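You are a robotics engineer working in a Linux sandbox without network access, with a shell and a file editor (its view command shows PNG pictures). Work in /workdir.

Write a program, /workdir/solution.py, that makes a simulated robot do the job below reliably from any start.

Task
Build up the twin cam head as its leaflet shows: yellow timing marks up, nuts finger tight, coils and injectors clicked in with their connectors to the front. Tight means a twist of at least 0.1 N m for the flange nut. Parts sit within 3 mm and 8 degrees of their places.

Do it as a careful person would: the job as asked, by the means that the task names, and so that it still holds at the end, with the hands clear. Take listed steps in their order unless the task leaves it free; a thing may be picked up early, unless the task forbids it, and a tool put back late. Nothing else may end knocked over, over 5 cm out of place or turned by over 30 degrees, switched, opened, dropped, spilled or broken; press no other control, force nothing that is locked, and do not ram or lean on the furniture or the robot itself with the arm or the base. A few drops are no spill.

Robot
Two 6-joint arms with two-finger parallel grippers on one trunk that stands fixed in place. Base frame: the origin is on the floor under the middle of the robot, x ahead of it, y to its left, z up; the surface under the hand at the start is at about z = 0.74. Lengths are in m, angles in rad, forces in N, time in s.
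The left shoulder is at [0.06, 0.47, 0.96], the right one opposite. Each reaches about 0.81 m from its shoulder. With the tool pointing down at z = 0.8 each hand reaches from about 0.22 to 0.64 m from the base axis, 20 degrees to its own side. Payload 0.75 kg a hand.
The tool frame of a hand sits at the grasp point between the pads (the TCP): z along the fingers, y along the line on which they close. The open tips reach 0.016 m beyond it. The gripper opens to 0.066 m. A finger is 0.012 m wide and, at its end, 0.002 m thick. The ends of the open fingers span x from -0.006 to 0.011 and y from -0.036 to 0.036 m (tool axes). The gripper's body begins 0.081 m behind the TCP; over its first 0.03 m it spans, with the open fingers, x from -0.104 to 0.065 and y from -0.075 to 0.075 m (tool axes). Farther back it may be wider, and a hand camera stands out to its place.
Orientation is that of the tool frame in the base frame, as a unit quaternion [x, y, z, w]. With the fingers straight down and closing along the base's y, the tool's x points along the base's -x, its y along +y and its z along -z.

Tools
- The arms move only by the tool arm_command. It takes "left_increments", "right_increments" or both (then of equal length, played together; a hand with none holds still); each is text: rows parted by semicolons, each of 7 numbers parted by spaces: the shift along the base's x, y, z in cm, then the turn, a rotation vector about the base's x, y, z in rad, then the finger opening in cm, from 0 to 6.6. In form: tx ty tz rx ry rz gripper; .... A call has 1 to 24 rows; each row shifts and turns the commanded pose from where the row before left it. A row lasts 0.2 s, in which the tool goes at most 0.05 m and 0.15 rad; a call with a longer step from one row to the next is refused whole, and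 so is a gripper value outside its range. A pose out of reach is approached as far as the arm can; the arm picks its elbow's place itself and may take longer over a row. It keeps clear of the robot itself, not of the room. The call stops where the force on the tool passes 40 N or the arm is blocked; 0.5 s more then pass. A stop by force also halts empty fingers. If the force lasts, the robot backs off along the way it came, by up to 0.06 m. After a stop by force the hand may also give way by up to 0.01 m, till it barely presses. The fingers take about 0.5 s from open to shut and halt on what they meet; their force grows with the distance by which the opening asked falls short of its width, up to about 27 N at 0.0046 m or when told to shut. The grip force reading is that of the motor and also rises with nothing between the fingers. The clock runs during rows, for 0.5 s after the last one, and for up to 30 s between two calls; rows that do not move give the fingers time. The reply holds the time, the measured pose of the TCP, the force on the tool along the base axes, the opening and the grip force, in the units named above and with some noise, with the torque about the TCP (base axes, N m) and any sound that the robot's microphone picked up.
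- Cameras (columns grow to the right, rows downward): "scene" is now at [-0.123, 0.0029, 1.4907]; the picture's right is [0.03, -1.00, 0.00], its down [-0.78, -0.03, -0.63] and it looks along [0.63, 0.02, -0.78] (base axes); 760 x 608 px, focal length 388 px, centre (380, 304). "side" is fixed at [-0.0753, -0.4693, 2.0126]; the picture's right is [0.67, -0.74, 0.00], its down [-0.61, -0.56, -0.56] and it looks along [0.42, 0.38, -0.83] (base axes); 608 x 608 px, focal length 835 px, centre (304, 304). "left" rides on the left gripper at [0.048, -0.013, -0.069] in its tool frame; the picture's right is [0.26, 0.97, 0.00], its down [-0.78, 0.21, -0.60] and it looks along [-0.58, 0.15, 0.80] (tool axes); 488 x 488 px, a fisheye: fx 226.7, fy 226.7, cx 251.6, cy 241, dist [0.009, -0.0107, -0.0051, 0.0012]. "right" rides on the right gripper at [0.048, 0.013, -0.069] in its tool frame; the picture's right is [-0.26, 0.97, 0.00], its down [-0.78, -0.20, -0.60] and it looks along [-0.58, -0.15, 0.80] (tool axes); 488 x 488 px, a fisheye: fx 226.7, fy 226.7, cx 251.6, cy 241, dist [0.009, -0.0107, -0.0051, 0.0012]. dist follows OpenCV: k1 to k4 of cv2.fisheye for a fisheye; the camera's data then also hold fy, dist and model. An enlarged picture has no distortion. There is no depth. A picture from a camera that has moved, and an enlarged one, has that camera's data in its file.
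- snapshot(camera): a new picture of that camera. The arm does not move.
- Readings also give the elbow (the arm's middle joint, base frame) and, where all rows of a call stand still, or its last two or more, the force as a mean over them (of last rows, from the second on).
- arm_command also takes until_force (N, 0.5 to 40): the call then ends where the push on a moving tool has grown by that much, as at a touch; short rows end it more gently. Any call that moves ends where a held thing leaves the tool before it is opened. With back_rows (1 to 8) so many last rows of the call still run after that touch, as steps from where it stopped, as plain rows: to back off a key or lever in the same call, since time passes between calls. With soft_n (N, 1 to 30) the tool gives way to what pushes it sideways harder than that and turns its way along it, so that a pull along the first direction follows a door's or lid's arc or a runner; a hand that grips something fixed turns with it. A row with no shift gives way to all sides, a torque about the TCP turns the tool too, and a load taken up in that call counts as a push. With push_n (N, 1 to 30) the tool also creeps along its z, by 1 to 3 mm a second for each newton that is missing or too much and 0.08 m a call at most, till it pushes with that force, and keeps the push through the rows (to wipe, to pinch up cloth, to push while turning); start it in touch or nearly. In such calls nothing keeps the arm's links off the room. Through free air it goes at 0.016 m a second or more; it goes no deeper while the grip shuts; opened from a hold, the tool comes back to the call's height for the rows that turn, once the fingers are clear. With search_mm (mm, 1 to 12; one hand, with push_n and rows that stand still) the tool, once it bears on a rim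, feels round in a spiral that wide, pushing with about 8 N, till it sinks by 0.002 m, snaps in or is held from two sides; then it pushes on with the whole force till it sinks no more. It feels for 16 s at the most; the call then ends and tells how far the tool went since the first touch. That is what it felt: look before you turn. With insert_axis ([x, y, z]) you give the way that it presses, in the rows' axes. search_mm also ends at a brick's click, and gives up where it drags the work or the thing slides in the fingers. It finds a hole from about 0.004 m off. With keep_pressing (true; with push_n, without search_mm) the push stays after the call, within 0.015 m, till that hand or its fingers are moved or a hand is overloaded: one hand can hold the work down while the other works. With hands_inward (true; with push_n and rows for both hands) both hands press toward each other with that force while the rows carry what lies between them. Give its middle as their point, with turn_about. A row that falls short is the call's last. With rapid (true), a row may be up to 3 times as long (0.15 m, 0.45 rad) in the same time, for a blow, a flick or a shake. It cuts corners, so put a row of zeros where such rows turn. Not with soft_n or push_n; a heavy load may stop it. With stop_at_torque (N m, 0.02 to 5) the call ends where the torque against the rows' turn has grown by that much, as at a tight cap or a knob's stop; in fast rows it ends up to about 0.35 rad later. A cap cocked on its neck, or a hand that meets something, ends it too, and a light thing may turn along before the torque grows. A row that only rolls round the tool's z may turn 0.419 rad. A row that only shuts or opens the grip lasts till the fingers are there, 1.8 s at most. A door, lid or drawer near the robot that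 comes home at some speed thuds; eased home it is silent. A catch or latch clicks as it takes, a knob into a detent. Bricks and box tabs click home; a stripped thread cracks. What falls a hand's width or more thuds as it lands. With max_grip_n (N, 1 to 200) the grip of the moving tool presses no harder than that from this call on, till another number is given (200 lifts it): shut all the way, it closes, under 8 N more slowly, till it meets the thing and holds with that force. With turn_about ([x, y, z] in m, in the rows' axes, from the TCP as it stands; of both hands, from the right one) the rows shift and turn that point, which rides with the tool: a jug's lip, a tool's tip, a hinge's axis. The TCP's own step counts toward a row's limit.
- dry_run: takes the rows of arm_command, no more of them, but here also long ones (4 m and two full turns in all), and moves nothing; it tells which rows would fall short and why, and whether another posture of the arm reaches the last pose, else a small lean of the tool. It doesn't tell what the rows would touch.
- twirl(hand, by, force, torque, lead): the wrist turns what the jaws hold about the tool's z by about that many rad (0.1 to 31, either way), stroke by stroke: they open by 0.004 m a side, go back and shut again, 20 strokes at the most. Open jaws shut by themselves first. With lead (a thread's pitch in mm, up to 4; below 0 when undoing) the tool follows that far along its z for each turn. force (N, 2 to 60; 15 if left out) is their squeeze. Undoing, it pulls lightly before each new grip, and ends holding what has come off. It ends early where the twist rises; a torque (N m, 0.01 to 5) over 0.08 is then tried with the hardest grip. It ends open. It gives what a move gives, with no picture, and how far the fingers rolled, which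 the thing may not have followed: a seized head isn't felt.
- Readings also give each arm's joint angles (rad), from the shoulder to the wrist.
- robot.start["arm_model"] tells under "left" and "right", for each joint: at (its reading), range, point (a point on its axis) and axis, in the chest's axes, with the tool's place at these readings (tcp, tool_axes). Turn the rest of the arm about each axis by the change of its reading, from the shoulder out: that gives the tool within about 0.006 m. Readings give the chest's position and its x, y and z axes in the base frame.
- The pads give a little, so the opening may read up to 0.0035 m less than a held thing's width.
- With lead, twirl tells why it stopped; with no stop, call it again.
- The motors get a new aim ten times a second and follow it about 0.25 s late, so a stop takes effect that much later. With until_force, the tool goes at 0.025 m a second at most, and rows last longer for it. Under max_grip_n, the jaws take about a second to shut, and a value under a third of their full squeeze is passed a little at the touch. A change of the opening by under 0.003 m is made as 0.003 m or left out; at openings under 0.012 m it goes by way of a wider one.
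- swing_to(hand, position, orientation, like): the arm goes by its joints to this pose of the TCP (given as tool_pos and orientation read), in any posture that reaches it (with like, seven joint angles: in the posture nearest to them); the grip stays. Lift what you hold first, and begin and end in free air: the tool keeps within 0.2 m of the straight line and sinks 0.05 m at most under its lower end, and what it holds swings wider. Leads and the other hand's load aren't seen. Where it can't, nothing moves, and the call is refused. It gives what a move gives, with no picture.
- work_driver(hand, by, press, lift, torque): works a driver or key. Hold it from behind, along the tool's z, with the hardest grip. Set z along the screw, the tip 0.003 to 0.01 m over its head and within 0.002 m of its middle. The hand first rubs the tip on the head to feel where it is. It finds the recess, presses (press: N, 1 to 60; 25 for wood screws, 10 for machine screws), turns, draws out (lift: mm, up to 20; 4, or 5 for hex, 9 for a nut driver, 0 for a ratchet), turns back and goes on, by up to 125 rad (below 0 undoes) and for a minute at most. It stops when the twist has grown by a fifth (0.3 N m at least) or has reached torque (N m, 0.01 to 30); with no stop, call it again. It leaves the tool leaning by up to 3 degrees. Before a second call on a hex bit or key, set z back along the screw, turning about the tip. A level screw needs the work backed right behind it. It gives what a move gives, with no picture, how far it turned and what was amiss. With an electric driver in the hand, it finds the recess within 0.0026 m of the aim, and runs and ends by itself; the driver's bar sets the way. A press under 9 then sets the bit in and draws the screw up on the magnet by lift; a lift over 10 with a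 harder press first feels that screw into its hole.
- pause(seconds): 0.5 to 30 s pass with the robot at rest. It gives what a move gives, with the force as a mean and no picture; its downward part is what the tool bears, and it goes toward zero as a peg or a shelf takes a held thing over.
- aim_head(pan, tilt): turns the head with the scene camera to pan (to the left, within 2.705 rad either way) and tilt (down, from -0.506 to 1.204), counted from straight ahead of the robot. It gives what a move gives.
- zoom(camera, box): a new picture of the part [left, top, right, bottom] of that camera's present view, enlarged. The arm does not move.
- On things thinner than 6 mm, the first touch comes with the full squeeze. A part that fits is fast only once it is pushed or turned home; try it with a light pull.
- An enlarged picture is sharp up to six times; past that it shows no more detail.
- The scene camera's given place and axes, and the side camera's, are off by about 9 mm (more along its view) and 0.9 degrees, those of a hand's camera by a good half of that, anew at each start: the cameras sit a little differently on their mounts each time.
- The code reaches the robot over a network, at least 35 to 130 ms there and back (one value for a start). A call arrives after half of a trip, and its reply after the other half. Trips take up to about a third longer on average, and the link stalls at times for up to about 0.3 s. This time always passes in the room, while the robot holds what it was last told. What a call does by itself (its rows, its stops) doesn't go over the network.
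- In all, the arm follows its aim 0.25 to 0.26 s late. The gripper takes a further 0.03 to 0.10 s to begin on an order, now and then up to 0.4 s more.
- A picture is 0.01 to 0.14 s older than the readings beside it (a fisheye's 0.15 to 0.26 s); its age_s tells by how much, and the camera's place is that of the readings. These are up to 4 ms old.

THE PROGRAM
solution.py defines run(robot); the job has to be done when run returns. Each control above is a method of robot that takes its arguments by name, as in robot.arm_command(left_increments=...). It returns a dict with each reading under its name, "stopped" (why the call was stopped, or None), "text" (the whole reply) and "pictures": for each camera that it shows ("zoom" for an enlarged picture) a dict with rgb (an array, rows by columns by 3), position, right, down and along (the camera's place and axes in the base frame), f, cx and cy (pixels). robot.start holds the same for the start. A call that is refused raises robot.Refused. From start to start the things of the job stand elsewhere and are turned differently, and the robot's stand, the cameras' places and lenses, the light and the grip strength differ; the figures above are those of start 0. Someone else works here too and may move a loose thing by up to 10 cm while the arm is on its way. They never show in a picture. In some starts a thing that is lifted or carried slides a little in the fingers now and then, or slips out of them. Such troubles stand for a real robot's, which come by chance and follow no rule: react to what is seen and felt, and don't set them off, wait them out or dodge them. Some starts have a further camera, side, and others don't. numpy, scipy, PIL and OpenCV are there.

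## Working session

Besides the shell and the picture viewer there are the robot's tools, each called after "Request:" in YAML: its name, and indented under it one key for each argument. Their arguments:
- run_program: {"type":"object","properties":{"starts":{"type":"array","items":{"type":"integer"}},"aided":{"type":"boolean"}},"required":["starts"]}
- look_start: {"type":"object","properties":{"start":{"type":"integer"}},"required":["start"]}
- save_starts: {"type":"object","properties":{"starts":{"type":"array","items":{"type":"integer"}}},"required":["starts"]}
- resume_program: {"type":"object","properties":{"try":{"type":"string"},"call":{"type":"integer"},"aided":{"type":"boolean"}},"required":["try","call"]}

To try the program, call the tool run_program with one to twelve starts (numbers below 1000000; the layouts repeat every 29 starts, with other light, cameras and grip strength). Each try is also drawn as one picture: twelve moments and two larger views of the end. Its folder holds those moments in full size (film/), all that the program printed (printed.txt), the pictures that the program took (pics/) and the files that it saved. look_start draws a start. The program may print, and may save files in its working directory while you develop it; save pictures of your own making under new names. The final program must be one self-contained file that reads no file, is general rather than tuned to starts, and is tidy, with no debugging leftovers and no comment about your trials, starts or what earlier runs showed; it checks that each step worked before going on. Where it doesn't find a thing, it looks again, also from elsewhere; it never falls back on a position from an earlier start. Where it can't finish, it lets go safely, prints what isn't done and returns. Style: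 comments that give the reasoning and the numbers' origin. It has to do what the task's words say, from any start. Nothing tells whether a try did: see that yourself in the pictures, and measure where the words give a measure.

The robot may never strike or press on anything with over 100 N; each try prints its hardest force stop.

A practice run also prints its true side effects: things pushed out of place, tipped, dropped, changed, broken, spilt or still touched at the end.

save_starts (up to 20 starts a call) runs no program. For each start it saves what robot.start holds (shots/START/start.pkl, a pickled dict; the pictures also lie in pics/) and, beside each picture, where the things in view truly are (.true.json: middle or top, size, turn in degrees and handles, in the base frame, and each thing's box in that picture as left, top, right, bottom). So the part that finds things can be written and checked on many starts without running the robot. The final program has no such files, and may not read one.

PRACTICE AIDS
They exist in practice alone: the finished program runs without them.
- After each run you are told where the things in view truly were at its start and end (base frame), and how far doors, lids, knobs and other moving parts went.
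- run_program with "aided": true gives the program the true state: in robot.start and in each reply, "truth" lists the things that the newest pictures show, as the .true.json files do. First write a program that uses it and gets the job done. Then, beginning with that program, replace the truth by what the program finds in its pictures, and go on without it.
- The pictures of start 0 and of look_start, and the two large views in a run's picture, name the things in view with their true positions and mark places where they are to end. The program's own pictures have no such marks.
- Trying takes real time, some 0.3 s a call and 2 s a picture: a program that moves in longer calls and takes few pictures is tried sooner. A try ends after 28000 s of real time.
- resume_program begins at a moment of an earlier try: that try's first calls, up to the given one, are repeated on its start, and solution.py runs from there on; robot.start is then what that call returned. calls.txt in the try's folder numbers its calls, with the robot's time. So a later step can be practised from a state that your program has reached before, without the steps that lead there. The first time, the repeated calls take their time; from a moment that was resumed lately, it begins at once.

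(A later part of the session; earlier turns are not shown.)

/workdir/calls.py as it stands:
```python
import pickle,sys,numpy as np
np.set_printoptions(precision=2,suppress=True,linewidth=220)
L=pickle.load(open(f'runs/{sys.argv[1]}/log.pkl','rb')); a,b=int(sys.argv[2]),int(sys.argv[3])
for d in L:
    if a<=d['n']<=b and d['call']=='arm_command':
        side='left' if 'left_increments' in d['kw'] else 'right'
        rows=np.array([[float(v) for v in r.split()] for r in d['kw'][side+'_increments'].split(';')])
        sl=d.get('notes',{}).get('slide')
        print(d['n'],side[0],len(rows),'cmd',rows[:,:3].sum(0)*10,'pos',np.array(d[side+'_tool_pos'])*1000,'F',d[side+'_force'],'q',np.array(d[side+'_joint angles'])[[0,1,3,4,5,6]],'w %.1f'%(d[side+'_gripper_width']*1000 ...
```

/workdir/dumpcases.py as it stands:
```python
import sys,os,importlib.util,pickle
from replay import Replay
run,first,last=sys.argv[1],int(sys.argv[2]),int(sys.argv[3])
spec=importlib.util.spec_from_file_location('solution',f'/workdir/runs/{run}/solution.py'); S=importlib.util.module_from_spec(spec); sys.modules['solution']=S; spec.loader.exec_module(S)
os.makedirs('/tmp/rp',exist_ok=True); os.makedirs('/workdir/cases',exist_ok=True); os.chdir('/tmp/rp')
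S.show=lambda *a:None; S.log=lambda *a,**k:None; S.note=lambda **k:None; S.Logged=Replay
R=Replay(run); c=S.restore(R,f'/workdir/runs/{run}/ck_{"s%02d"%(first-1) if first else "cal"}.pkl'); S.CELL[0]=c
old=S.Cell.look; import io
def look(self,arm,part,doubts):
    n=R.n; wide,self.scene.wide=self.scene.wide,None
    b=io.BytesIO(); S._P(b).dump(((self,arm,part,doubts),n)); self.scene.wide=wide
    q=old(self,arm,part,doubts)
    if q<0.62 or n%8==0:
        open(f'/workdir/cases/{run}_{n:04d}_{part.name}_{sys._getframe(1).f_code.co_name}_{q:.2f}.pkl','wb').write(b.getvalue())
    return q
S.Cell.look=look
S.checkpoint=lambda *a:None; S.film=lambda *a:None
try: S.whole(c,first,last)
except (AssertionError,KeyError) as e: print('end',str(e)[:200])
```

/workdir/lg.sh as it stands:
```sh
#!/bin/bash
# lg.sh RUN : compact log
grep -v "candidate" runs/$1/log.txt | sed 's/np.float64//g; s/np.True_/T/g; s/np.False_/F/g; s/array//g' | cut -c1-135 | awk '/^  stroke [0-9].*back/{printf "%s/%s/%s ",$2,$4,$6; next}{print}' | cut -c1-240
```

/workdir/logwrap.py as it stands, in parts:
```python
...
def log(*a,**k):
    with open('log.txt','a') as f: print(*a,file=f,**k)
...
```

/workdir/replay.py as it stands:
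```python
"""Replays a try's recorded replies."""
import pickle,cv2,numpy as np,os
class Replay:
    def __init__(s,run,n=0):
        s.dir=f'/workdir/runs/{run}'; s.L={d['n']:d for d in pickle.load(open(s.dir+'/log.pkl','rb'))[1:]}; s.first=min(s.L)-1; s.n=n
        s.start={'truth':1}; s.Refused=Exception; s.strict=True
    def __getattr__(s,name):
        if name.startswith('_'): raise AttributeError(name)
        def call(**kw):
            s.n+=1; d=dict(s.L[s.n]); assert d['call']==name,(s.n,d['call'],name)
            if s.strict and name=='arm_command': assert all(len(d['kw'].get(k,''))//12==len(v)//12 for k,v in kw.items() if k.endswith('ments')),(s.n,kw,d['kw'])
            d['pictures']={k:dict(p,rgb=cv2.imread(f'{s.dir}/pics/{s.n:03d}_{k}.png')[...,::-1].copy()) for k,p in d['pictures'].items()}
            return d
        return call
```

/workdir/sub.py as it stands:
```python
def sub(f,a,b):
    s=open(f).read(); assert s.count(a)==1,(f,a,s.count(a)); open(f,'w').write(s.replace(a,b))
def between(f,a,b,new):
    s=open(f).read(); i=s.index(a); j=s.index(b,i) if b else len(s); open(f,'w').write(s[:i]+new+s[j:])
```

```bash
cd /workdir && ls runs/046_start14/pics | grep png | sort -n | sed -n '1,14p;495,503p' | tr '\n' ' '; grep -nE "snapshot|zoom" runs/046_start14/calls.txt | head -10; grep -cE "snapshot|zoom" runs/046_start14/calls.txt; tail -1 runs/046_start14/calls.txt; ls runs/047_start7/pics | grep png | head -5; head -2 runs/047_start7/calls.txt
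```

```text
000_left.png 000_right.png 000_scene.png 000_side.png 005_scene.png 006_zoom.png 007_zoom.png 008_zoom.png 011_zoom.png 013_zoom.png 015_zoom.png 019_left.png 023_left.png 026_left.png 1720_left.png 1721_zoom.png 1730_left.png 1731_zoom.png 1734_left.png 1735_zoom.png 1760_left.png 1761_zoom.png 1763_zoom.png 4:4 8.0 s snapshot
5:5 8.1 s zoom
6:6 8.2 s zoom
7:7 8.3 s zoom
9:9 17.6 s zoom
11:11 19.1 s zoom
13:13 20.6 s zoom
16:16 25.1 s snapshot
19:19 29.3 s snapshot
22:22 33.1 s snapshot
499
1693 2772.0 s zoom
2451_zoom.png
2454_left.png
2455_zoom.png
2464_left.png
2467_left.png
1 3.0 s arm_command
2 7.0 s arm_command
```

```bash
cd /workdir && python3 - <<'E'
from sub import *
sub('replay.py',"s.start={'truth':1};","fs=sorted((f for f in os.listdir(s.dir+'/pics') if f.endswith('png') and not f.startswith('000_')),key=lambda f:int(f.split('_')[0])); ks=[n for n in sorted(s.L) if s.L[n]['pictures']]; s.F=dict(zip(ks[::-1],fs[::-1]))\n        s.start={'truth':1};")
sub('replay.py',"{s.n:03d}_{k}.png","{s.F[s.n]}")
E
time python3 dumpcases.py 046_start14 13 14; ls -la cases
```

```text
trouble: fit_nut (-70, -95) the nut is not on its stud call 1145
trouble: fit_nut (-70, -95) the nut is not on its stud call 1150
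trouble: fit_nut (-70, -95) the nut is nowhere to be seen call 1157
trouble: fit_nut (-70, -95) the nut is nowhere to be seen call 1163
FAILED 13 the nut could not be fitted
trouble: fit_nut (70, 95) the nut is not on its stud call 1316
trouble: fit_nut (70, 95) the nut is not on its stud call 1321
trouble: fit_nut (70, 95) the nut slipped out of the fingers call 1343
trouble: fit_nut (70, 95) the nut is nowhere to be seen call 1350
FAILED 14 the nut could not be fitted
NOT DONE [13, 14]
total 3704
drwxr-xr-x  2 agent agent   4096 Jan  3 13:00 .
drwxr-xr-x 12 agent agent   4096 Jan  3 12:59 ..
-rw-r--r--  1 agent agent 342641 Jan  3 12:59 046_start14_1106_nut_pick_0.59.pkl
-rw-r--r--  1 agent agent 342628 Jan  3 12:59 046_start14_1117_nut_put_in_0.48.pkl
-rw-r--r--  1 agent agent 341515 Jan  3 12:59 046_start14_1128_nut_fit_nut_0.39.pkl
-rw-r--r--  1 agent agent 342255 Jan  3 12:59 046_start14_1139_nut_run_down_0.19.pkl
-rw-r--r--  1 agent agent 341479 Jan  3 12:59 046_start14_1146_nut_fit_nut_0.26.pkl
-rw-r--r--  1 agent agent 342232 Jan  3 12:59 046_start14_1165_nut_pick_0.52.pkl
-rw-r--r--  1 agent agent 343477 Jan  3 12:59 046_start14_1188_nut_pick_0.56.pkl
-rw-r--r--  1 agent agent 343602 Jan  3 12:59 046_start14_1198_nut_put_in_0.45.pkl
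-rw-r--r--  1 agent agent 342813 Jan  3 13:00 046_start14_1304_nut_run_down_0.72.pkl
-rw-r--r--  1 agent agent 342936 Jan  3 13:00 046_start14_1310_nut_run_down_0.33.pkl
-rw-r--r--  1 agent agent 342976 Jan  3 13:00 046_start14_1317_nut_fit_nut_0.44.pkl
real	0m35.029s
user	0m33.947s
sys	0m0.912s
```

```bash
cd /workdir && (for s in 2 5 6 7 8 9 10 11 12 13 14 1; do echo $s; done | OMP_NUM_THREADS=1 xargs -P2 -I{} sh -c 'python3 dumpcases.py 046_start{} 0 19 > /tmp/dump{}.txt 2>&1') >/dev/null 2>&1 &
cd /workdir; ./lg.sh 046_start6 | grep -E "=====|TROUBLE|LOST|look|STOPPED|FOUND|spot|grip" | cut -c1-200 | head -120
```

```text
===== fit_tappet (45, -62) attempt 0 t 62.5 call 42
  [v001]  look tappet marks 0.81 part 0.78 0.81 [ 0.3   0.01 -0.11  0.09 -0.15 -0.  ] hand [ 0.01 -0.13  0.06  0.05 -0.03  0.08]
  grip 26.4 [-0.62 -0.15  0.24  0.47  0.2   0.56] 33.4
  [v002]  look tappet marks 0.73 part 0.56 0.57 [ 0.1  -0.24  0.48 -0.28  0.01 -0.  ] hand [ 0.    0.03 -0.01  0.   -0.02  0.05]
  [v003]  look tappet marks 0.78 part 0.51 0.43 [-0.18  0.05 -0.11 -0.04 -0.43  0.  ] hand [-0.08  0.   -0.04 -0.   -0.06  0.02]
===== fit_tappet (45, -26) attempt 0 t 103.4 call 67
  [v004]  look tappet marks 0.86 part 0.90 0.88 [ 0.15  0.09  0.05 -0.04 -0.16  0.  ] hand [ 0.05 -0.05  0.03 -0.09  0.07 -0.03]
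  grip 26.4 [ 0.44  1.41  0.36  0.16  0.69 -0.13] 33.1
  [v005]  look tappet marks 0.75 part 0.66 0.63 [0.29 0.11 0.23 0.59 0.55 0.  ] hand [ 0.06  0.04 -0.08 -0.05  0.01 -0.06]
  [v006]  look tappet marks 0.82 part 0.68 0.71 [-0.   -0.02 -0.06  0.12  0.27 -0.  ] hand [-0.08  0.18  0.02 -0.09 -0.06 -0.01]
===== fit_tappet (45, 26) attempt 0 t 149.5 call 96
  [v007]  look tappet marks 0.73 part 0.54 0.55 [-0.42  0.13  0.21  0.01 -0.18 -0.  ] hand [-0.03 -0.2   0.05  0.09 -0.01  0.05]
  grip 26.3 [ 1.66 -0.06  0.68 -0.09 -0.12  0.61] 33.3
  [v008]  look tappet marks 0.73 part 0.54 0.61 [ 0.59 -0.12 -0.02 -0.3   0.91 -0.  ] hand [ 0.01  0.02 -0.03 -0.04 -0.04  0.04]
  [v009]  look tappet marks 0.77 part 0.55 0.53 [-0.08 -0.2   0.13  0.23 -0.16 -0.  ] hand [-0.01  0.01 -0.04 -0.02 -0.03  0.07]
===== fit_tappet (45, 62) attempt 0 t 202.3 call 131
  [v010]  look tappet marks 0.8 part 0.53 0.55 [ 0.02  0.16  0.17 -0.01 -0.06 -0.  ] hand [ 0.07 -0.02  0.05  0.01  0.05  0.01]
  grip 26.5 [ 0.85 -0.56 -1.01 -0.07  0.45 -0.65] 32.9
   LOST tappet [594.62 468.99 882.32  -0.17  -0.48 -16.51] stopped in row 6 (left hand): the held thing left the tool; the commanded po
TROUBLE the tappet slipped out of the fingers ('v011', ([582., 480., 895.]), [(([582., 481., 755.]), 0, -86.0), (([524., 482., 755.]), 
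===== fit_tappet (45, 62) attempt 1 t 225.6 call 144
  [v012]  spot tappet 0.00 [ 0.01 -0.06 -0.    0.   -0.    0.  ]
  FOUND tappet [596.55 471.98 740.     0.    -0.    -7.5 ]
  [v013]  look tappet marks 0.83 part 0.61 0.67 [-1.2  -0.49  0.5   0.11 -0.14 -0.  ] hand [ 0.2   0.05 -0.16  0.06  0.03  0.03]
  grip 26.4 [-1.28 -0.47  1.36 -0.12  1.61 -0.18] 32.7
  [v014]  look tappet marks 0.66 part 0.55 0.56 [-2.72  0.14  1.07  0.09  1.12 -0.  ] hand [-0.    0.05 -0.03  0.   -0.09  0.04]
  [v015]  look tappet marks 0.8 part 0.80 0.82 [-0.07 -0.12 -0.16  0.04 -0.11 -0.  ] hand [ 0.07  0.01 -0.05  0.02 -0.09  0.05]
===== fit_tappet (-45, -62) attempt 0 t 283.9 call 184
  [v016]  look tappet marks 0.78 part 0.66 0.76 [ 0.08 -0.03 -0.07  0.02 -0.04 -0.  ] hand [ 0.13  0.1  -0.05 -0.14 -0.05 -0.05]
  grip 26.5 [ 0.64  0.2  -0.03  0.26  0.14  0.27] 33.0
  [v017]  look tappet marks 0.77 part 0.80 0.76 [-0.03  0.01  0.22  0.19 -0.19 -0.  ] hand [-0.17 -0.02 -0.06 -0.02 -0.03  0.  ]
  [v018]  look tappet marks 0.73 part 0.56 0.58 [-0.14 -0.31 -0.26  0.28 -0.17 -0.  ] hand [-0.18 -0.06  0.05  0.03  0.03  0.  ]
===== fit_tappet (-45, -26) attempt 0 t 330.8 call 215
  [v019]  look tappet marks 0.86 part 0.86 0.84 [-0.16 -0.    0.22 -0.04 -0.01  0.  ] hand [ 0.29 -0.03 -0.1  -0.01  0.01  0.08]
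  grip 26.4 [ 0.15  0.33  0.3   0.05  0.2  -0.15] 32.8
   LOST tappet [535.08 366.08 767.76  -0.35   0.17  29.27] stopped in row 8 (left hand): the held thing left the tool; the commanded po
TROUBLE the tappet slipped out of the fingers ('v020', ([525., 376., 780.]), [(([525., 376., 755.]), 0, -49.0), (([525., 429., 755.]), 
===== fit_tappet (-45, -26) attempt 1 t 351.6 call 227
  [v021]  spot tappet 0.25 [-1.73 -0.69 -0.01  0.02  0.03 -0.  ]
  FOUND tappet [537.79 368.04 740.     0.    -0.     3.49]
  [v022]  look tappet marks 0.8 part 0.49 0.46 [ 2.09 -2.58  0.69  0.12 -0.18  0.  ] hand [ 0.17 -0.1  -0.36  0.02 -0.14  0.01]
  grip 26.5 [ 0.78 -0.16 -0.6   0.28 -1.09 -0.  ] 32.9
   LOST tappet [538.73 365.43 766.     0.36  -0.59 -56.51] stopped in row 7 (left hand): the held thing left the tool; the commanded po
TROUBLE the tappet slipped out of the fingers ('v023', ([528., 375., 778.]), [(([525., 376., 755.]), 0, -38.0), (([525., 429., 755.]), 
===== fit_tappet (-45, -26) attempt 2 t 373.4 call 241
  [v024]  spot tappet 0.26 [-3.6   0.62 -0.03  0.   -0.01  0.  ]
  FOUND tappet [537.75 367.81 740.     0.    -0.    -7.45]
  [v025]  look tappet marks 0.8 part 0.52 0.47 [ 1.84 -2.57  0.66  0.03 -0.2   0.  ] hand [ 0.17 -0.02 -0.39  0.02 -0.15 -0.02]
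  grip 26.5 [-0.54  0.03 -0.09  0.14  0.12  0.06] 32.8
  [v026]  look tappet marks 0.71 part 0.52 0.58 [-1.84 -0.03  2.04 -0.12  1.02 -0.  ] hand [ 0.1   0.03 -0.08  0.02 -0.01  0.04]
  [v027]  look tappet marks 0.72 part 0.68 0.52 [ 0.28 -0.07 -0.87  0.18  0.51 -0.  ] hand [ 0.16  0.15  0.15 -0.1   0.05  0.06]
===== fit_tappet (-45, 26) attempt 0 t 418.7 call 270
  [v028]  look tappet marks 0.82 part 0.87 0.87 [ 0.1  -0.58  0.04 -0.05  0.12 -0.  ] hand [ 0.18 -0.7   0.19  0.21  0.16  0.12]
  grip 26.3 [-1.25  0.07 -1.29 -0.12 -0.21 -0.02] 33.0
  [v029]  look tappet marks 0.72 part 0.45 0.43 [ 0.41  0.14 -0.46 -0.3   1.7   0.  ] hand [ 0.11  0.06 -0.12 -0.01 -0.01  0.04]
  [v030]  look tappet marks 0.78 part 0.46 0.58 [ 0.49  0.18 -2.15 -0.21  1.04 -0.  ] hand [ 0.11 -0.04  0.01  0.    0.01  0.02]
===== fit_tappet (-45, 62) attempt 0 t 462.6 call 298
  [v031]  look tappet marks 0.91 part 0.86 0.80 [-0.44  0.87  0.05 -0.07  0.14  0.  ] hand [ 0.28 -0.04 -0.39 -0.05 -0.11  0.  ]
  grip 26.3 [-0.4  -0.01  0.12  0.11  0.1   0.06] 32.9
   LOST tappet [536.83 471.46 764.65  -0.16   0.11  -0.97] stopped in row 6 (left hand): the held thing left the tool; the commanded po
TROUBLE the tappet slipped out of the fingers ('v032', ([525., 481., 777.]), [(([525., 482., 755.]), 0, -91.0), (([640., 187., 823.]), 
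===== fit_tappet (-45, 62) attempt 1 t 481.6 call 309
  [v033]  spot tappet 0.27 [ 1.08  1.02  0.02  0.03 -0.01 -0.  ]
  FOUND tappet [539.71 473.95 740.     0.    -0.    -7.48]
  [v034]  look tappet marks 0.86 part 0.62 0.73 [-1.63 -0.46  0.58  0.03 -0.32  0.  ] hand [ 0.35  0.48 -1.35 -0.16 -0.5  -0.14]
  grip 26.6 [ 0.94 -0.96 -0.16  0.04  0.09  0.24] 33.2
  [v035]  look tappet marks 0.73 part 0.65 0.67 [-0.68 -0.45  0.73 -1.7   2.    0.  ] hand [-0.04 -0.02 -0.05 -0.02 -0.05 -0.01]
  [v036]  look tappet marks 0.74 part 0.61 0.63 [ 0.38  0.08 -1.54 -0.09  0.81  0.  ] hand [ 0.16 -0.04  0.04 -0.02  0.09 -0.01]
===== fit_camshaft -1 attempt 0 t 529.8 call 341
  [v037]  look camshaft marks 0.62 part 0.73 0.73 [-0.43  0.18  0.65 -0.15  1.42 -0.21] hand [-0.01 -0.01  0.02  0.01  0.01  0.01]
  grip 20.4 [ 0.58  0.24 -0.41 -0.02  0.08 -0.37] 32.4
  [v038]  look camshaft marks 0.67 part 0.68 0.68 [ 0.16 -0.12  0.23 -0.51  1.15 -0.84] hand [ 0.07 -0.6   0.03 -0.17 -0.02  0.15]
  [v039]  spot camshaft 0.80 [-2.92  0.34  0.13 -0.34  3.22  0.28]
  [v040]  look camshaft marks 0.71 part 0.77 0.77 [-0.38 -0.34 -0.4   0.6  -6.99  0.37] hand [-0.28 -0.11  0.2  -0.05  0.03  0.03]
  grip 20.5 [-0.91 -0.25  0.3   0.27  0.16 -0.24] 33.0
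  [v041]  look camshaft marks 0.73 part 0.67 0.67 [ 0.08  0.08 -0.09 -0.56 -2.52 -0.2 ] hand [-0. -0. -0.  0.  0. -0.]
  [v042]  look camshaft marks 0.7 part 0.72 0.72 [ 0.05  0.79 -0.45 -0.07  0.5  -0.02] hand [-0.01 -0.   -0.04 -0.   -0.02  0.01]
===== fit_camshaft 1 attempt 0 t 626.0 call 392
  [v043]  look camshaft marks None part 0.76 0.76 [ 0.24  0.21  0.01 -0.11  4.06 -0.18] hand [-0.09 -0.05 -0.1   0.09 -0.04  0.03]
  grip 20.4 [-0.18 -0.51  0.3   0.33 -0.22 -0.05] 33.0
   LOST camshaft [ 690.19 -197.01  803.78    0.18    5.85   -0.8 ] stopped in row 7 (right hand): the held thing left the tool; the com
TROUBLE the camshaft slipped out of the fingers ('v044', ([ 689., -183.,  811.]), [(([ 696., -180.,  780.]), 61, -82.0), (([550., 131.,
===== fit_camshaft 1 attempt 1 t 648.7 call 404
  [v045]  spot camshaft 0.11 [ 8.57  4.55 -0.18  0.53  1.89 -1.26]
TROUBLE the camshaft is nowhere to be seen ('v046', ([ 689., -183.,  811.]), [(([ 696., -180.,  780.]), 61, -82.0), (([550., 131., 850.
===== fit_camshaft 1 attempt 2 t 654.1 call 411
  [v047]  spot camshaft 0.15 [ 1.95  5.18 -0.06 -0.22  1.38 -0.57]
TROUBLE the camshaft is nowhere to be seen ('v048', ([ 689., -183.,  811.]), [(([ 696., -180.,  780.]), 61, -82.0), (([550., 131., 850.
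===== fit_camshaft 1 attempt 3 t 654.1 call 417
  [v049]  spot camshaft 0.08 [ -2.25 -14.21   0.26  -1.21  -0.46   0.19]
TROUBLE the camshaft is nowhere to be seen ('v050', ([ 689., -183.,  811.]), [(([ 696., -180.,  780.]), 61, -82.0), (([550., 131., 850.
```

```bash
cd /workdir && for r in "139 143" "224 226" "238 240" "401 403"; do python3 calls.py 046_start6 $r | cut -c1-260; echo; done; python3 - <<'E'
import pickle
L=pickle.load(open('/workdir/runs/046_start6/log.pkl','rb'))
for n in (141,142,143,403): print(n,L[n]['text'][:700],'\n')
E
```

```text
139 l 3 cmd [-3.97 -3.18 -1.3 ] pos [582.1 475.1 776.6] F [3.3, 0.9, 1.3] q [-0.04  0.65  1.64  0.14  0.51 -0.5 ] w 38.3 want [-1.81 -0.19 -2.5 ] got [-0.02  0.33 -1.09]  
140 l 3 cmd [ 3.21  3.21 -1.29] pos [581.  474.7 773.4] F [-7.3, -0.9, 2.7] q [-0.04  0.66  1.64  0.15  0.51 -0.51] w 38.3 want [-1.79 -0.51 -2.32] got [-1.19 -0.43 -3.22]  
141 l 3 cmd [0. 0. 0.] pos [581.2 474.1 773.2] F [-5.6, -0.8, 2.0] q [-0.04  0.66  1.64  0.15  0.51 -0.52] w 26.5   
142 l 8 cmd [ 3.92 -0.25 37.21] pos [581.7 474.1 796.4] F [-0.1, 0.4, -5.1] q [-0.04  0.61  1.63  0.14  0.56 -0.5 ] w 26.5   
143 l 24 cmd [  49.27 -298.02   55.16] pos [583.3 475.9 912.5] F [-1.7, 0.0, -0.8] q [-0.04  0.42  1.52  0.08  0.86 -0.43] w 0.0  stopped in row 6 (left hand): the held thing left the tool; the commanded pose is now the measured one 

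224 l 3 cmd [-0.09 -0.1  -1.71] pos [526.7 366.8 778.2] F [0.1, 0.4, 2.1] q [ 0.36  0.57  1.84 -0.77  0.53  1.42] w 38.5 want [-0.23 -0.04 -1.75] got [ 0.02  0.2  -1.23]  
225 l 3 cmd [0. 0. 0.] pos [526.6 366.9 778. ] F [-1.4, 0.2, 2.6] q [ 0.36  0.58  1.84 -0.77  0.53  1.42] w 26.4   
226 l 8 cmd [ 6.03 -2.08 38.83] pos [527.  366.7 803. ] F [-1.5, -0.2, -0.4] q [ 0.36  0.52  1.84 -0.69  0.58  1.34] w 0.0  stopped in row 8 (left hand): the held thing left the tool; the commanded pose is now the measured one 

238 l 3 cmd [ 0.57  1.08 -2.34] pos [520.6 368.9 769.3] F [1.4, -0.4, 2.3] q [ 0.09  0.58  1.83  0.63  0.52 -1.5 ] w 38.0 want [-0.68  0.57 -2.5 ] got [-0.5   0.25 -2.95]  
239 l 3 cmd [0. 0. 0.] pos [521.1 369.  769.1] F [-2.0, 0.7, 6.1] q [ 0.09  0.58  1.84  0.64  0.52 -1.5 ] w 26.5   
240 l 8 cmd [ 7.68 -0.97 37.88] pos [522.7 369.6 794.3] F [0.5, 0.0, -0.4] q [ 0.09  0.52  1.84  0.58  0.56 -1.43] w 0.0  stopped in row 7 (left hand): the held thing left the tool; the commanded pose is now the measured one 

401 r 3 cmd [0. 0. 0.] pos [ 677.8 -168.9  780. ] F [-13.4, -7.2, 3.3] q [ 0.54  1.08  0.89 -0.56  0.6  -0.76] w 20.4   
402 r 3 cmd [ 5.35  6.24 23.89] pos [ 678.1 -168.3  780.1] F [4.8, 3.4, -4.9] q [ 0.54  1.08  0.89 -0.57  0.59 -0.76] w 20.4   
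403 r 7 cmd [ 3.47 -6.65 29.2 ] pos [ 682.8 -170.7  810.2] F [-3.4, -2.7, -0.2] q [ 0.53  1.08  0.76 -0.41  0.76 -0.92] w 0.0  stopped in row 7 (right hand): the held thing left the tool; the commanded pose is now the measured one 

141 t: 220.5
left_tool_pos: [0.5812, 0.4741, 0.7732]
left_orientation: [0.177, 0.969, -0.001, 0.173]
left_force: [-5.6, -0.8, 2.0]
left_mean force: [-6.52, -0.93, 2.76]
left_ft_torque: [0.0, 0.06, -0.01]
left_gripper_width: 0.0265
left_grip_force: 32.9
left_joint angles: [-0.037, 0.658, 0.0, 1.641, 0.155, 0.51, -0.52]
left_elbow: [0.2911, 0.479, 1.161]
right_tool_pos: [0.2841, -0.4396, 0.9431]
right_orientation: [-0.124, 0.991, -0.049, -0.001]
right_force: [5.1, 2.1, -0.8]
right_mean force: [4.55, 2.02, -0.09]
right_ft_torque: [0.05, -0.1, -0.08]
right_gripper_width: 0.036
right_grip_force: 0.1
right_joint angles: [0.222, -0.351, 0.0, 2.335, -0.106, 1.171, 0.014]
right_elbow: [0.014, -0.4799, 1. 

142 t: 222.6
left_tool_pos: [0.5817, 0.4741, 0.7964]
left_orientation: [0.177, 0.969, -0.001, 0.173]
left_force: [-0.1, 0.4, -5.1]
left_mean force: [0.15, -0.11, -4.81]
left_ft_torque: [0.02, -0.09, -0.05]
left_gripper_width: 0.0265
left_grip_force: 33.0
left_joint angles: [-0.037, 0.611, 0.0, 1.634, 0.141, 0.564, -0.504]
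left_elbow: [0.2809, 0.478, 1.172]
right_tool_pos: [0.2841, -0.4396, 0.9431]
right_orientation: [-0.124, 0.991, -0.049, -0.001]
right_force: [3.9, 2.5, -0.6]
right_mean force: [4.25, 1.92, 0.11]
right_ft_torque: [0.09, -0.07, -0.13]
right_gripper_width: 0.036
right_grip_force: 0.1
right_joint angles: [0.222, -0.351, 0.0, 2.335, -0.106, 1.171, 0.014]
right_elbow: [0.014, -0.4799 

143 t: 225.6
left_tool_pos: [0.5833, 0.4759, 0.9125]
left_orientation: [0.173, 0.97, 0.004, 0.174]
left_force: [-1.7, 0.0, -0.8]
left_ft_torque: [0.0, -0.03, -0.02]
left_gripper_width: 0.0
left_grip_force: 23.1
left_joint angles: [-0.035, 0.421, 0.0, 1.522, 0.084, 0.857, -0.433]
left_elbow: [0.237, 0.476, 1.2098]
right_tool_pos: [0.2841, -0.4397, 0.9431]
right_orientation: [-0.124, 0.991, -0.049, -0.001]
right_force: [-0.7, -1.2, 0.2]
right_ft_torque: [0.05, 0.04, 0.01]
right_gripper_width: 0.036
right_grip_force: 0.0
right_joint angles: [0.22, -0.351, 0.0, 2.334, -0.106, 1.171, 0.014]
right_elbow: [0.014, -0.4799, 1.2619]
left joints allow a turn about the tool's z of: [2.618, -3.491]
chest pos 

403 t: 648.7
left_tool_pos: [0.2723, 0.4515, 0.9464]
left_orientation: [0.111, 0.993, 0.034, 0.009]
left_force: [0.6, -1.3, 0.4]
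left_mean force: [4.21, -2.2, 0.87]
left_ft_torque: [0.04, 0.09, 0.04]
left_gripper_width: 0.0335
left_grip_force: 0.1
left_joint angles: [0.152, -0.422, 0.0, 2.377, -0.075, 1.173, -0.044]
left_elbow: [-0.0081, 0.48, 1.258]
right_tool_pos: [0.6828, -0.1707, 0.8102]
right_orientation: [0.701, -0.638, 0.224, -0.225]
right_force: [-3.4, -2.7, -0.2]
right_mean force: [-0.91, 0.74, -4.35]
right_ft_torque: [0.06, -0.08, 0.02]
right_gripper_width: 0.0
right_grip_force: 23.1
right_joint angles: [0.527, 1.08, 0.0, 0.757, -0.415, 0.759, -0.915]
right_elbow: [0.3131, -0.323, 1.04 
```

```bash
cd /workdir && python3 -c "
import cv2,numpy as np
a=cv2.imread('runs/046_start6/v045_spot_camshaft.jpg'); cv2.imwrite('/tmp/a.png',a)"; ./lg.sh 046_start8 | awk '/===== fit_camshaft 1 attempt 0/{f=1} f' | cut -c1-200 | head -60
```

```text
===== fit_camshaft 1 attempt 0 t 563.8 call 342
 grasp camshaft left merit -1.08 tool [ 0.64  0.   -0.77] [ 4.5   2.   -5.36]
 grasp camshaft right merit 0.84 tool [ 0.66  0.   -0.75] [ 4.59  2.   -5.28]
  [v032]  look camshaft marks 0.76 part 0.79 0.79 [ 0.35  0.34 -0.32 -0.18  1.87 -0.16] hand [ 0.03  0.64 -0.48  0.13  0.06  0.  ]
  at [-0.4   0.21 -0.71 -0.18 -0.21 -0.25]
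  grip 20.4 [-0.18  0.26 -0.45 -0.06  0.15 -0.27] 32.7
  lifted [ 0.95  1.48 24.61  0.3   5.04 -0.04] [-9.4 -5.  -6.8] t 587.1 call 353
  [v033]  look camshaft marks 0.74 part 0.60 0.60 [ 1.41 -0.38 -1.92 -5.22  1.35 -4.43] hand [ 0.18 -0.19 -0.07 -0.07 -0.09  0.04]
   lower [ 0.06 -0.61  1.11  1.21 -0.3  -0.29] -2.4
   lower [ 0.79  0.15 -0.31  1.41 -0.54 -0.12] -1.0
   lower [ 2.42  3.96 -0.22  1.5  -0.4  -0.09] -0.5
  [v034]  spot camshaft 0.83 [-1.4   0.39  0.12 -0.22  5.43 -0.88]
 grasp camshaft left merit 0.94 tool [ 0.64  0.   -0.77] [ 4.5   2.   -5.36]
 grasp camshaft left merit 0.90 tool [ 0.64  0.   -0.77] [ 4.5   2.   -5.36]
  [v035]  look camshaft marks 0.68 part 0.73 0.73 [ 0.92  0.   -0.44  0.23 -6.11  0.07] hand [-0.15  0.03  0.24 -0.03  0.06 -0.02]
  at [-0.11  0.06  0.7   0.43  0.38 -0.35]
  grip 20.4 [ 0.08 -0.25  0.53  0.28  0.16 -0.47] 33.2
  lifted [ 0.73  1.36 25.74  0.66 -0.28 -0.61] [  3.5 -12.  -12.2] t 642.0 call 379
  [v036]  look camshaft marks 0.69 part 0.74 0.74 [ 0.21  0.03 -0.16 -0.09 -2.77  0.  ] hand [-0.03 -0.04 -0.02  0.04 -0.03  0.  ]
   lower 32 [-0.23 -0.44 27.97  0.04 -0.1  -0.02] [-17.2  12.9  -7.7] load 6.0 strain 10.9
   lower 25 [-0.75 -0.59 15.63  0.22  0.42 -0.25] [-2.2  1.7 -3.9] load 6.0 strain 10.9
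   lower 22 [ 0.94 -1.13 24.21 -0.21  0.57  0.05] [-9.8  7.6 -6.9] load 6.0 strain 10.9
   lower 8 [ 1.34 -1.23 10.95 -0.72 -0.1   0.14] [ 2.1 -1.3 -2.8] load 6.0 strain 10.9
   lower -1 [ 0.62 -2.39  5.27 -0.76 -0.43 -0.03] [ 1.  -2.2  0.6] load 6.0 strain 10.9
   lower 30 [-0.58  0.78 22.04 -0.02  2.01  0.18] [-8.5  5.6 -8.7] load 6.0 strain 10.9
  [v037]  look camshaft marks 0.61 part 0.74 0.74 [ 0.03 -0.08 -0.06 -0.69  0.76 -0.34] hand [-0.01  0.   -0.02 -0.   -0.06  0.01]
   lower 32 [ 0.47  1.16 31.39 -0.08  2.02  0.23] [-10.5   9.1  -8. ] load 6.0 strain 10.9
   lower 25 [ 0.42 -0.67 24.75 -0.25  1.49 -0.36] [ 6.5 -5.1 -4.1] load 6.0 strain 10.9
   lower 22 [ 0.18 -0.41 19.28 -0.14  1.15 -0.26] [ 1.3 -1.  -5. ] load 6.0 strain 10.9
   lower 8 [ 0.58 -0.71 11.9  -0.42  0.17  0.01] [ 8.  -6.4 -4.7] load 6.0 strain 10.9
   lower 30 [-1.37  1.01 24.02  0.48  1.67  0.22] [ -5.8   5.  -10.5] load 6.0 strain 10.9
  [v038]  look camshaft marks 0.61 part 0.77 0.77 [-0.02  0.01  0.04 -0.21  0.36 -0.17] hand [-0.04 -0.02  0.06  0.04 -0.03  0.  ]
   lower 32 [-0.55  0.04 31.05  0.14  2.03  0.13] [-5.9  4.7 -9.8] load 6.0 strain 10.9
   lower 25 [ 1.54 -0.83 31.59 -0.46  1.49  0.09] [-1.   0.  -4.5] load 6.0 strain 10.9
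   lower 22 [ 1.57 -0.99 26.27 -0.34  1.06 -0.08] [ 5.2 -3.6 -3.5] load 6.0 strain 10.9
   lower 19 [ 0.26  0.12 19.66 -0.1   1.15 -0.01] [-2.2  1.6 -5.7] load 6.0 strain 10.9
   lower 8 [ 0.8  -0.52 13.55 -0.12  0.02  0.09] [ 3.6 -2.7 -4. ] load 6.0 strain 10.9
   lower 30 [ 1.19  1.82 27.65  0.17  1.55  0.29] [-10.6   8.9  -8.2] load 6.0 strain 10.9
TROUBLE the camshaft does not go in ('v039', ([641., 129., 885.]), [(([642., 132., 878.]), 3, -90.0), (([550., 130., 850.]), 2, -90.0)]
===== fit_camshaft 1 attempt 1 t 692.3 call 405
  [v040]  look camshaft marks 0.7 part 0.77 0.77 [ 0.01  0.09 -0.   -5.13  2.5  -4.61] hand [-0.06  0.03 -0.33  0.09 -0.11  0.02]
   LOST camshaft [341.21   1.12 770.     4.35  -1.07  -0.54] stopped in row 4 (left hand): the held thing left the tool; the commanded 
TROUBLE the camshaft slipped out of the fingers ('v041', ([351.,  -0., 777.]), [(([371.,   3., 761.]), 33, -92.0), (([550., 130., 850.]
===== fit_camshaft 1 attempt 2 t 715.2 call 414
  [v042]  spot camshaft 0.28 [10.01  0.39  1.14  0.02 -7.59  0.32]
TROUBLE the camshaft is nowhere to be seen ('v043', ([351.,  -0., 777.]), [(([371.,   3., 761.]), 33, -92.0), (([550., 130., 850.]), 2,
===== fit_camshaft 1 attempt 3 t 720.5 call 421
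  [v044]  spot camshaft 0.07 [ 3.08 -2.76 -0.11 -1.58  3.85 -2.6 ]
TROUBLE the camshaft is nowhere to be seen ('v045', ([351.,  -0., 777.]), [(([371.,   3., 761.]), 33, -92.0), (([550., 130., 850.]), 2,
FAILED 9 the camshaft could not be fitted
```

View /tmp/a.png

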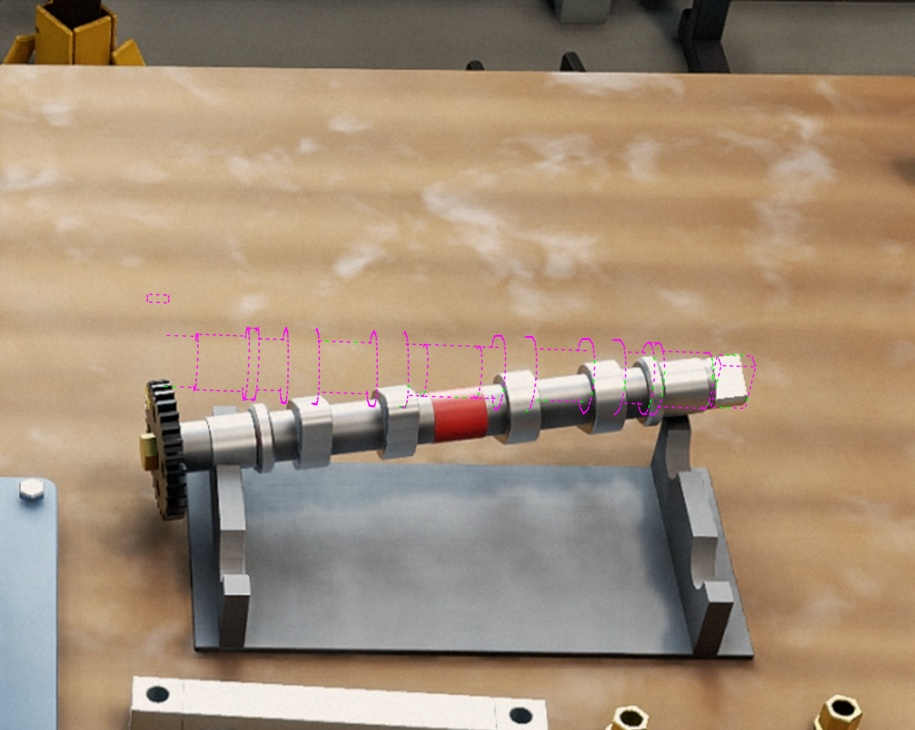

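```bash
cd /workdir && for s in 1 2 5 7 9 10 11 12 13 14; do grep -E "===== fit_cam|lower [-0-9]+ |SEATED. cam" runs/046_start$s/log.txt | sed 's/\[/[ /' | awk -v s=$s '/=====/{printf "\n%s %s: ",s,$3; next} /SEATED/{printf "=> %s,%s,%s roll %s", $5,$6,$7,$9; next} {printf "%s(%.1f,%.1f,%.1f) ",$2,$4,$5,$6}'; done; cat /tmp/dump*.txt | grep -i "^end\|Error"; ls cases | wc -l
```

```text
1 -1: 32(0.8,-1.1,31.3) 25(0.3,-1.2,21.8) 22(0.3,1.2,21.3) 19(0.1,-0.2,17.9) 8(-0.3,-0.3,8.8) -1(0.2,-0.3,0.3) => 0.09,-0.34,-0.27 roll 0.99
1 1: 32(0.4,-0.9,27.2) 25(-0.4,-1.1,24.9) 22(0.9,0.3,22.6) 8(-0.3,0.0,7.2) -1(-0.2,-0.5,1.6) => 0.03,0.19,-0.16 roll -0.35
2 -1: 32(-0.7,-0.9,29.8) 25(0.6,-2.1,24.7) 22(0.1,-0.6,21.1) 8(0.3,-0.6,7.1) -1(0.4,-1.0,2.5) => -0.04,0.16,-0.57 roll 0.44
2 1: 32(0.4,-0.4,29.1) 25(0.0,-1.6,20.8) 22(0.7,-1.1,23.3) 8(0.2,-0.5,4.3) -1(0.4,-0.2,0.4) => -0.17,0.17,0.28 roll -0.26
5 -1: 32(0.7,-0.8,29.6) 25(-1.0,0.7,23.2) 22(0.9,-0.8,22.2) 8(-0.5,0.5,7.8) -1(-0.1,0.8,0.2) => 0.08,0.66,-0.41 roll -0.82
5 1: 32(0.8,-0.0,28.3) 25(0.0,-0.8,21.8) 22(0.1,1.1,18.4) 8(-0.4,0.3,6.5) -1(-0.2,0.1,0.6) => -0.03,-0.16,0.16 roll 0.5
7 -1: 32(1.0,0.2,28.1) 25(-0.4,-0.5,21.2) 22(-0.4,-1.9,21.4) 19(-0.0,0.3,18.7) 8(0.3,0.6,7.3) -1(0.0,0.1,0.4) => 0.05,0.33,-0.16 roll -0.36
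7 1: 32(1.0,-0.1,29.1) 25(0.8,-1.0,24.8) 22(0.0,-1.0,21.3) 8(0.1,-0.2,7.4) -1(0.1,-0.7,0.4) => 0.05,-0.2,-0.02 roll 0.91
9 -1: 32(0.5,3.0,29.5) 25(1.2,-1.9,25.9) 22(-0.5,0.9,19.2) 8(0.1,0.1,7.0) -1(0.4,-0.4,0.0) => 0.16,-0.52,-0.21 roll -0.93
9 1: 32(1.2,-1.9,26.8) 25(-0.9,-0.3,22.4) 22(-0.2,-0.9,20.2) 8(-0.4,0.9,8.7) -1(2.4,-1.6,9.2) 30(-0.2,0.4,25.9) 32(-0.3,0.3,29.4) 25(1.0,-0.2,26.7) 22(-1.2,0.3,18.2) 19(0.3,-0.4,19.4) 8(-0.8,-0.7,7.7) -1(-0.4,0.9,-0.0) => 0.15,0.39,-0.1 roll 0.03
10 -1: 
10 -1: 32(-0.2,-0.5,28.4) 25(0.2,-0.6,25.2) 22(0.4,0.0,20.9) 8(-0.6,-0.1,6.6) -1(-0.4,-0.5,0.2) => 0.1,-0.17,-0.34 roll 0.23
10 1: 32(-0.2,-1.3,27.7) 25(1.2,-0.1,22.1) 22(0.7,1.0,20.8) 19(-0.3,-0.8,16.4) 8(-0.1,-0.5,6.5) -1(-0.3,-0.1,0.1) => 0.,-0.09,-0.12 roll 0.36
11 -1: 32(-0.2,0.0,28.6) 25(1.4,-0.9,23.9) 22(-1.5,0.1,21.1) 19(1.5,-0.4,19.9) 20(-0.1,0.5,23.4) 8(-0.3,0.2,6.1) -1(0.0,-0.7,0.8) => -0.8,0.3,-1.11 roll -1.33
11 1: 32(-0.6,-0.9,24.1) 25(3.5,-1.4,30.4) 22(0.7,-1.2,20.2) 19(-0.7,0.6,17.5) 8(0.2,-0.5,10.7) -1(-0.1,-0.0,0.9) => 0.08,0.38,-0.05 roll -0.24
12 -1: 32(0.7,-0.9,29.7) 25(1.1,-0.4,21.6) 22(1.2,-1.7,25.1) 19(-0.2,0.4,18.2) 8(0.6,-0.2,7.8) -1(0.6,-0.0,0.8) => 0.17,0.29,-0.39 roll 0.27
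12 1: 32(2.9,-1.3,33.7) 25(-1.0,-1.4,23.2) 22(0.8,-1.4,22.8) 19(0.1,-0.3,18.7) 8(0.4,0.8,3.5) -1(0.3,-0.6,0.4) => 0.02,-0.39,0.13 roll -0.2
13 -1: 32(0.6,0.5,29.8) 25(-0.0,-0.3,24.6) 22(-0.8,0.1,19.6) 19(-0.2,-1.0,18.3) 8(-0.1,0.4,7.8) -1(0.1,-0.3,2.2) => 0.01,0.77,-0.34 roll 0.88
13 1: 32(0.3,0.6,29.1) 25(0.5,-1.4,23.4) 22(-0.7,1.2,21.1) 19(0.6,-0.7,16.6) 8(0.0,-0.5,7.2) -1(0.3,-0.3,0.4) => 0.03,-0.1,-0.33 roll 0.23
14 -1: 32(-0.6,-0.2,27.7) 25(-0.2,-0.7,24.5) 22(0.4,-0.9,22.4) 8(0.3,-0.5,8.1) -1(-0.2,-0.4,0.5) => 0.05,-0.42,-0.2 roll 1.1
14 1: 
14 1: 32(0.4,-1.4,30.1) 25(0.5,0.0,24.8) 22(-0.0,-0.6,20.1) 8(0.6,-0.3,8.2) -1(0.8,-2.3,5.2) 30(-0.5,1.0,26.8) 32(0.5,0.0,30.5) 25(-0.2,-0.4,21.3) 22(-1.1,0.8,18.5) 19(-0.0,-0.8,19.4) 8(-0.1,0.6,7.9) -1(0.9,-0.6,4.1) 30(-0.1,0.9,28.6) 32(-1.0,-0.3,30.2) 25(-0.8,-0.6,23.1) 22(-1.0,-0.2,18.9) 8(-0.7,-0.2,5.5) -1(0.1,-0.3,0.1) => 0.03,-0.31,-0.01 roll 0.7818
```

```bash
cd /workdir && ./lg.sh 046_start1 | awk '/===== fit_bridge/{f=1} f' | cut -c1-220 | head -24; ls runs/046_start1/*trouble* | head -2; grep found runs/046_start1/log.txt
```

```text
===== fit_bridge -95 attempt 0 t 624.9 call 368
  [v037]  spot bridge 0.92 [-0.04 -0.09 -0.06 -0.03  0.02 -0.02]
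 grasp bridge left merit -1.12 tool [ 0.17  0.   -0.98] [1.58 0.   8.28]
 grasp bridge right merit 0.84 tool [ 0.  0. -1.] [0. 0. 6.]
  [v038]  look bridge marks 0.74 part 0.97 0.97 [ 0.85  1.07 -0.02 -0.   -0.03 -0.42] hand [-0.02  0.06  0.1  -0.02  0.03 -0.01]
  at [-0.67 -0.97  1.3   0.21 -0.53  0.35]
  grip 17.6 [-0.58 -0.98  1.3   0.22 -0.53  0.35] 32.8
  lifted [-0.47 -0.8  25.61  0.31 -0.62  0.27] [ 1.7  1.  -3.9] t 647.1 call 379
  [v039]  look bridge marks 0.48 part 0.97 0.97 [ 0.02 -0.48  0.13 -1.11 -0.05  0.19] hand [ 0.07  0.    0.18 -0.13  0.09 -0.04]
   lower [ 0.29  0.65  4.36  0.62 -0.37 -0.31] -0.6
   lower [ 0.83  1.92  3.95  0.95 -0.51 -0.31] 3.6
  [v040]  spot bridge 0.89 [-13.27   4.49  -0.12   0.03   0.01   0.01]
 grasp bridge left merit 0.95 tool [ 0.17  0.   -0.98] [1.58 0.   8.28]
 grasp bridge left merit 0.45 tool [ 0.72  0.   -0.69] [ 2.78  0.   10.88]
  [v041]  look bridge marks 0.63 part 0.87 0.87 [-0.08  0.57 -0.04 -0.02 -0.08 -0.2 ] hand [ 0.01 -0.04  0.64 -0.03  0.1   0.01]
  at [ 0.65  0.3   1.16 -0.76 -0.39  0.13]
  grip 17.6 [ 0.9   0.76  1.13 -0.72 -0.47  0.19] 33.0
  lifted [ 1.58  2.27 26.36 -0.39 -0.99  0.47] [ 2.3 -5.7 -7.5] t 684.4 call 400
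  [v042]  look bridge marks 0.73 part 0.72 0.72 [ 0.13  0.17 -0.05 -0.97  0.08  0.07] hand [-0.    0.    0.01 -0.    0.01 -0.  ]
  go miss [-1.08  0.36  1.13 -0.01  0.01 -0.06]
   poised [-0.3   0.37  2.27 -0.3   0.11  1.82]
   down [-0.53  0.54 -3.76 -0.53 -0.24 -4.16] -1.1
   down [-0.49  0.7  -7.27 -0.49 -0.18 -7.37] 0.4
   down [ -0.8    0.44 -11.87  -0.81  -0.3  -11.73] -0.2
runs/046_start1/v046_trouble.jpg
runs/046_start1/v048_trouble.jpg
found bridge [ 430.95 -154.82  740.     -0.     -0.     55.02]
found bridge [ 556.59 -137.25  740.      0.     -0.    -89.83]
found nut [ 543.25 -243.51  740.     -0.     -0.     13.77]
found nut [ 540.36 -296.15  740.     -0.     -0.     -9.47]
found nut [ 370.52 -285.34  740.     -0.     -0.     17.72]
found nut [ 620.38 -342.44  740.     -0.     -0.     -1.57]
```

```bash
cd /workdir && ./lg.sh 046_start1 | awk '/===== fit_bridge 95/{f=1} f' | cut -c1-220 | head -14; ls runs/046_start1/v04[4-6]*; grep -c . /tmp/dump*.txt
```

```text
===== fit_bridge 95 attempt 0 t 717.6 call 423
  [v044]  spot bridge 0.89 [ 0.05  0.02 -0.    0.01 -0.02 -0.1 ]
 grasp bridge left merit -1.07 tool [ 0.17  0.   -0.98] [1.58 0.   8.28]
 grasp bridge right merit 0.82 tool [ 0.34  0.   -0.94] [3.01 0.   7.09]
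  [v045]  look bridge marks 0.79 part 0.16 0.16 [ 3.67  5.91  0.32 -0.01 -0.04  7.39] hand [ 0.15 -0.01 -0.36  0.12 -0.09 -0.  ]
TROUBLE the bridge is not where it was ('v046', ([ 557., -137.,  749.]), [(([ 460., -118.,  749.]), 0, -3.0), (([595.,  30., 859.]), 0,
===== fit_bridge 95 attempt 1 t 730.1 call 429
  [v047]  spot bridge 0.16 [13.13 -0.32  0.12 -0.02  0.01  1.9 ]
  FOUND bridge [680.62  13.38 740.     0.    -0.    -0.46]
 grasp bridge left merit -1.06 tool [ 0.17  0.   -0.98] [1.58 0.   8.28]
 grasp bridge right merit -1.07 tool [ 0.  0. -1.] [0. 0. 6.]
TROUBLE no hand can get at the bridge ('v048', ([676.,  17., 749.]), [(([595.,  30., 859.]), 0, -90.0), (([ 460., -118.,  749.]), 0, -3
===== fit_bridge 95 attempt 2 t 735.3 call 433
  [v049]  spot bridge 0.92 [0.19 8.74 0.01 0.01 0.   0.54]
runs/046_start1/v044_spot_bridge.jpg
runs/046_start1/v045_bridge.jpg
runs/046_start1/v046_trouble.jpg
/tmp/dump2.txt:0
/tmp/dump5.txt:0
```

View /workdir/runs/046_start1/v046_trouble.jpg

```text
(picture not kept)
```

```bash
cd /workdir && grep -B3 -A3 "not in its seat" runs/046_start*/log.txt | cut -c6-210 | grep -vE "candidate"; ls cases | wc -l; cat /tmp/dump*.txt | wc -l; ps aux | grep dumpc | head -4 | cut -c1-150
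```

```text
046_start2/log.txt-  ENTER True [-0.73  0.81 -8.14 -0.51 -0.76  0.25] call 63
046_start2/log.txt-  [v003]  look tappet marks 0.76 part 0.56 0.63 [-0.55 -0.06  4.27  0.04 -1.79  0.  ] hand [-0.03  0.09 -0.03 -0.02 -0.03  0.02]
046_start2/log.txt-  SEATED? tappet 0.56 [-0.43  0.34  4.27 -1.22 -1.32  0.  ]
046_start2/log.txt:TROUBLE the tappet is not in its seat ('v004', array([639.,  64., 828.]), [(array([639.,  63., 828.]), 5, -75.0), (array([525., 325., 755.]), 0, -90.0)])
046_start2/log.txt-===== fit_tappet (45, -62) attempt 1 t 108.9 call 70
046_start2/log.txt-  [v005]  spot tappet 0.85 [ 0.05  0.17  0.02 -0.03 -0.15  0.  ]
046_start2/log.txt- grasp tappet left merit 0.87 tool [ 0.64  0.   -0.77] [ 3.06  0.   16.57]

046_start2/log.txt-  ENTER True [ 0.09 -0.11 -8.07 -0.37 -0.75 -0.74] call 303
046_start2/log.txt-  [v029]  look tappet marks 0.74 part 0.55 0.74 [ 0.58  0.03 -2.67 -0.25  1.09 -0.  ] hand [ 0.06  0.1   0.   -0.04  0.04 -0.04]
046_start2/log.txt-  SEATED? tappet 0.55 [ 0.19 -0.55 -2.67  0.98  0.54 -0.  ]
046_start2/log.txt:TROUBLE the tappet is not in its seat ('v030', array([550., 186., 821.]), [(array([550., 187., 823.]), 0, -167.0), (array([550., 151., 823.]), 0, -119.0)])
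046_start2/log.txt-===== fit_tappet (-45, 62) attempt 1 t 497.8 call 310
046_start2/log.txt-  [v031]  spot tappet 0.93 [ 2.01  1.75  0.04 -0.   -0.05 -0.  ]
046_start2/log.txt- grasp tappet left merit -0.43 tool [ 0.71  0.   -0.71] [ 2.83  0.   16.83]

046_start5/log.txt-  ENTER True [-1.37  0.99 -8.01 -0.29 -0.19  0.69] call 238
046_start5/log.txt-  [v021]  look tappet marks 0.81 part 0.61 0.71 [-1.08  0.16  5.37 -0.05 -1.98 -0.  ] hand [ 0.12  0.04 -0.14 -0.   -0.01  0.01]
046_start5/log.txt-  SEATED? tappet 0.61 [-0.86  0.66  5.37 -1.02 -1.71 -0.  ]
046_start5/log.txt:TROUBLE the tappet is not in its seat ('v022', array([549., 152., 829.]), [(array([549., 151., 829.]), 7, -119.0), (array([550.,  99., 823.]), 0, -165.0)])
046_start5/log.txt-===== fit_tappet (-45, 26) attempt 1 t 376.2 call 245
046_start5/log.txt-  [v023]  spot tappet 0.67 [ 0.09  0.22  0.01 -0.03 -0.1   0.  ]
046_start5/log.txt- grasp tappet left merit 0.99 tool [ 0.17  0.   -0.98] [ 1.58  0.   14.28]
32
0
agent     8735  0.0  0.0   3660  2412 ?        S    13:00   0:00 xargs -P2 -I{} sh -c python3 dumpcases.py 046_start{} 0 19 > /tmp/dump{}.txt 2>&1
agent     8741  0.0  0.1   5260  4212 ?        S    13:00   0:00 sh -c python3 dumpcases.py 046_start2 0 19 > /tmp/dump2.txt 2>&1
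agent     8742  0.0  0.1   5260  4200 ?        S    13:00   0:00 sh -c python3 dumpcases.py 046_start5 0 19 > /tmp/dump5.txt 2>&1
```

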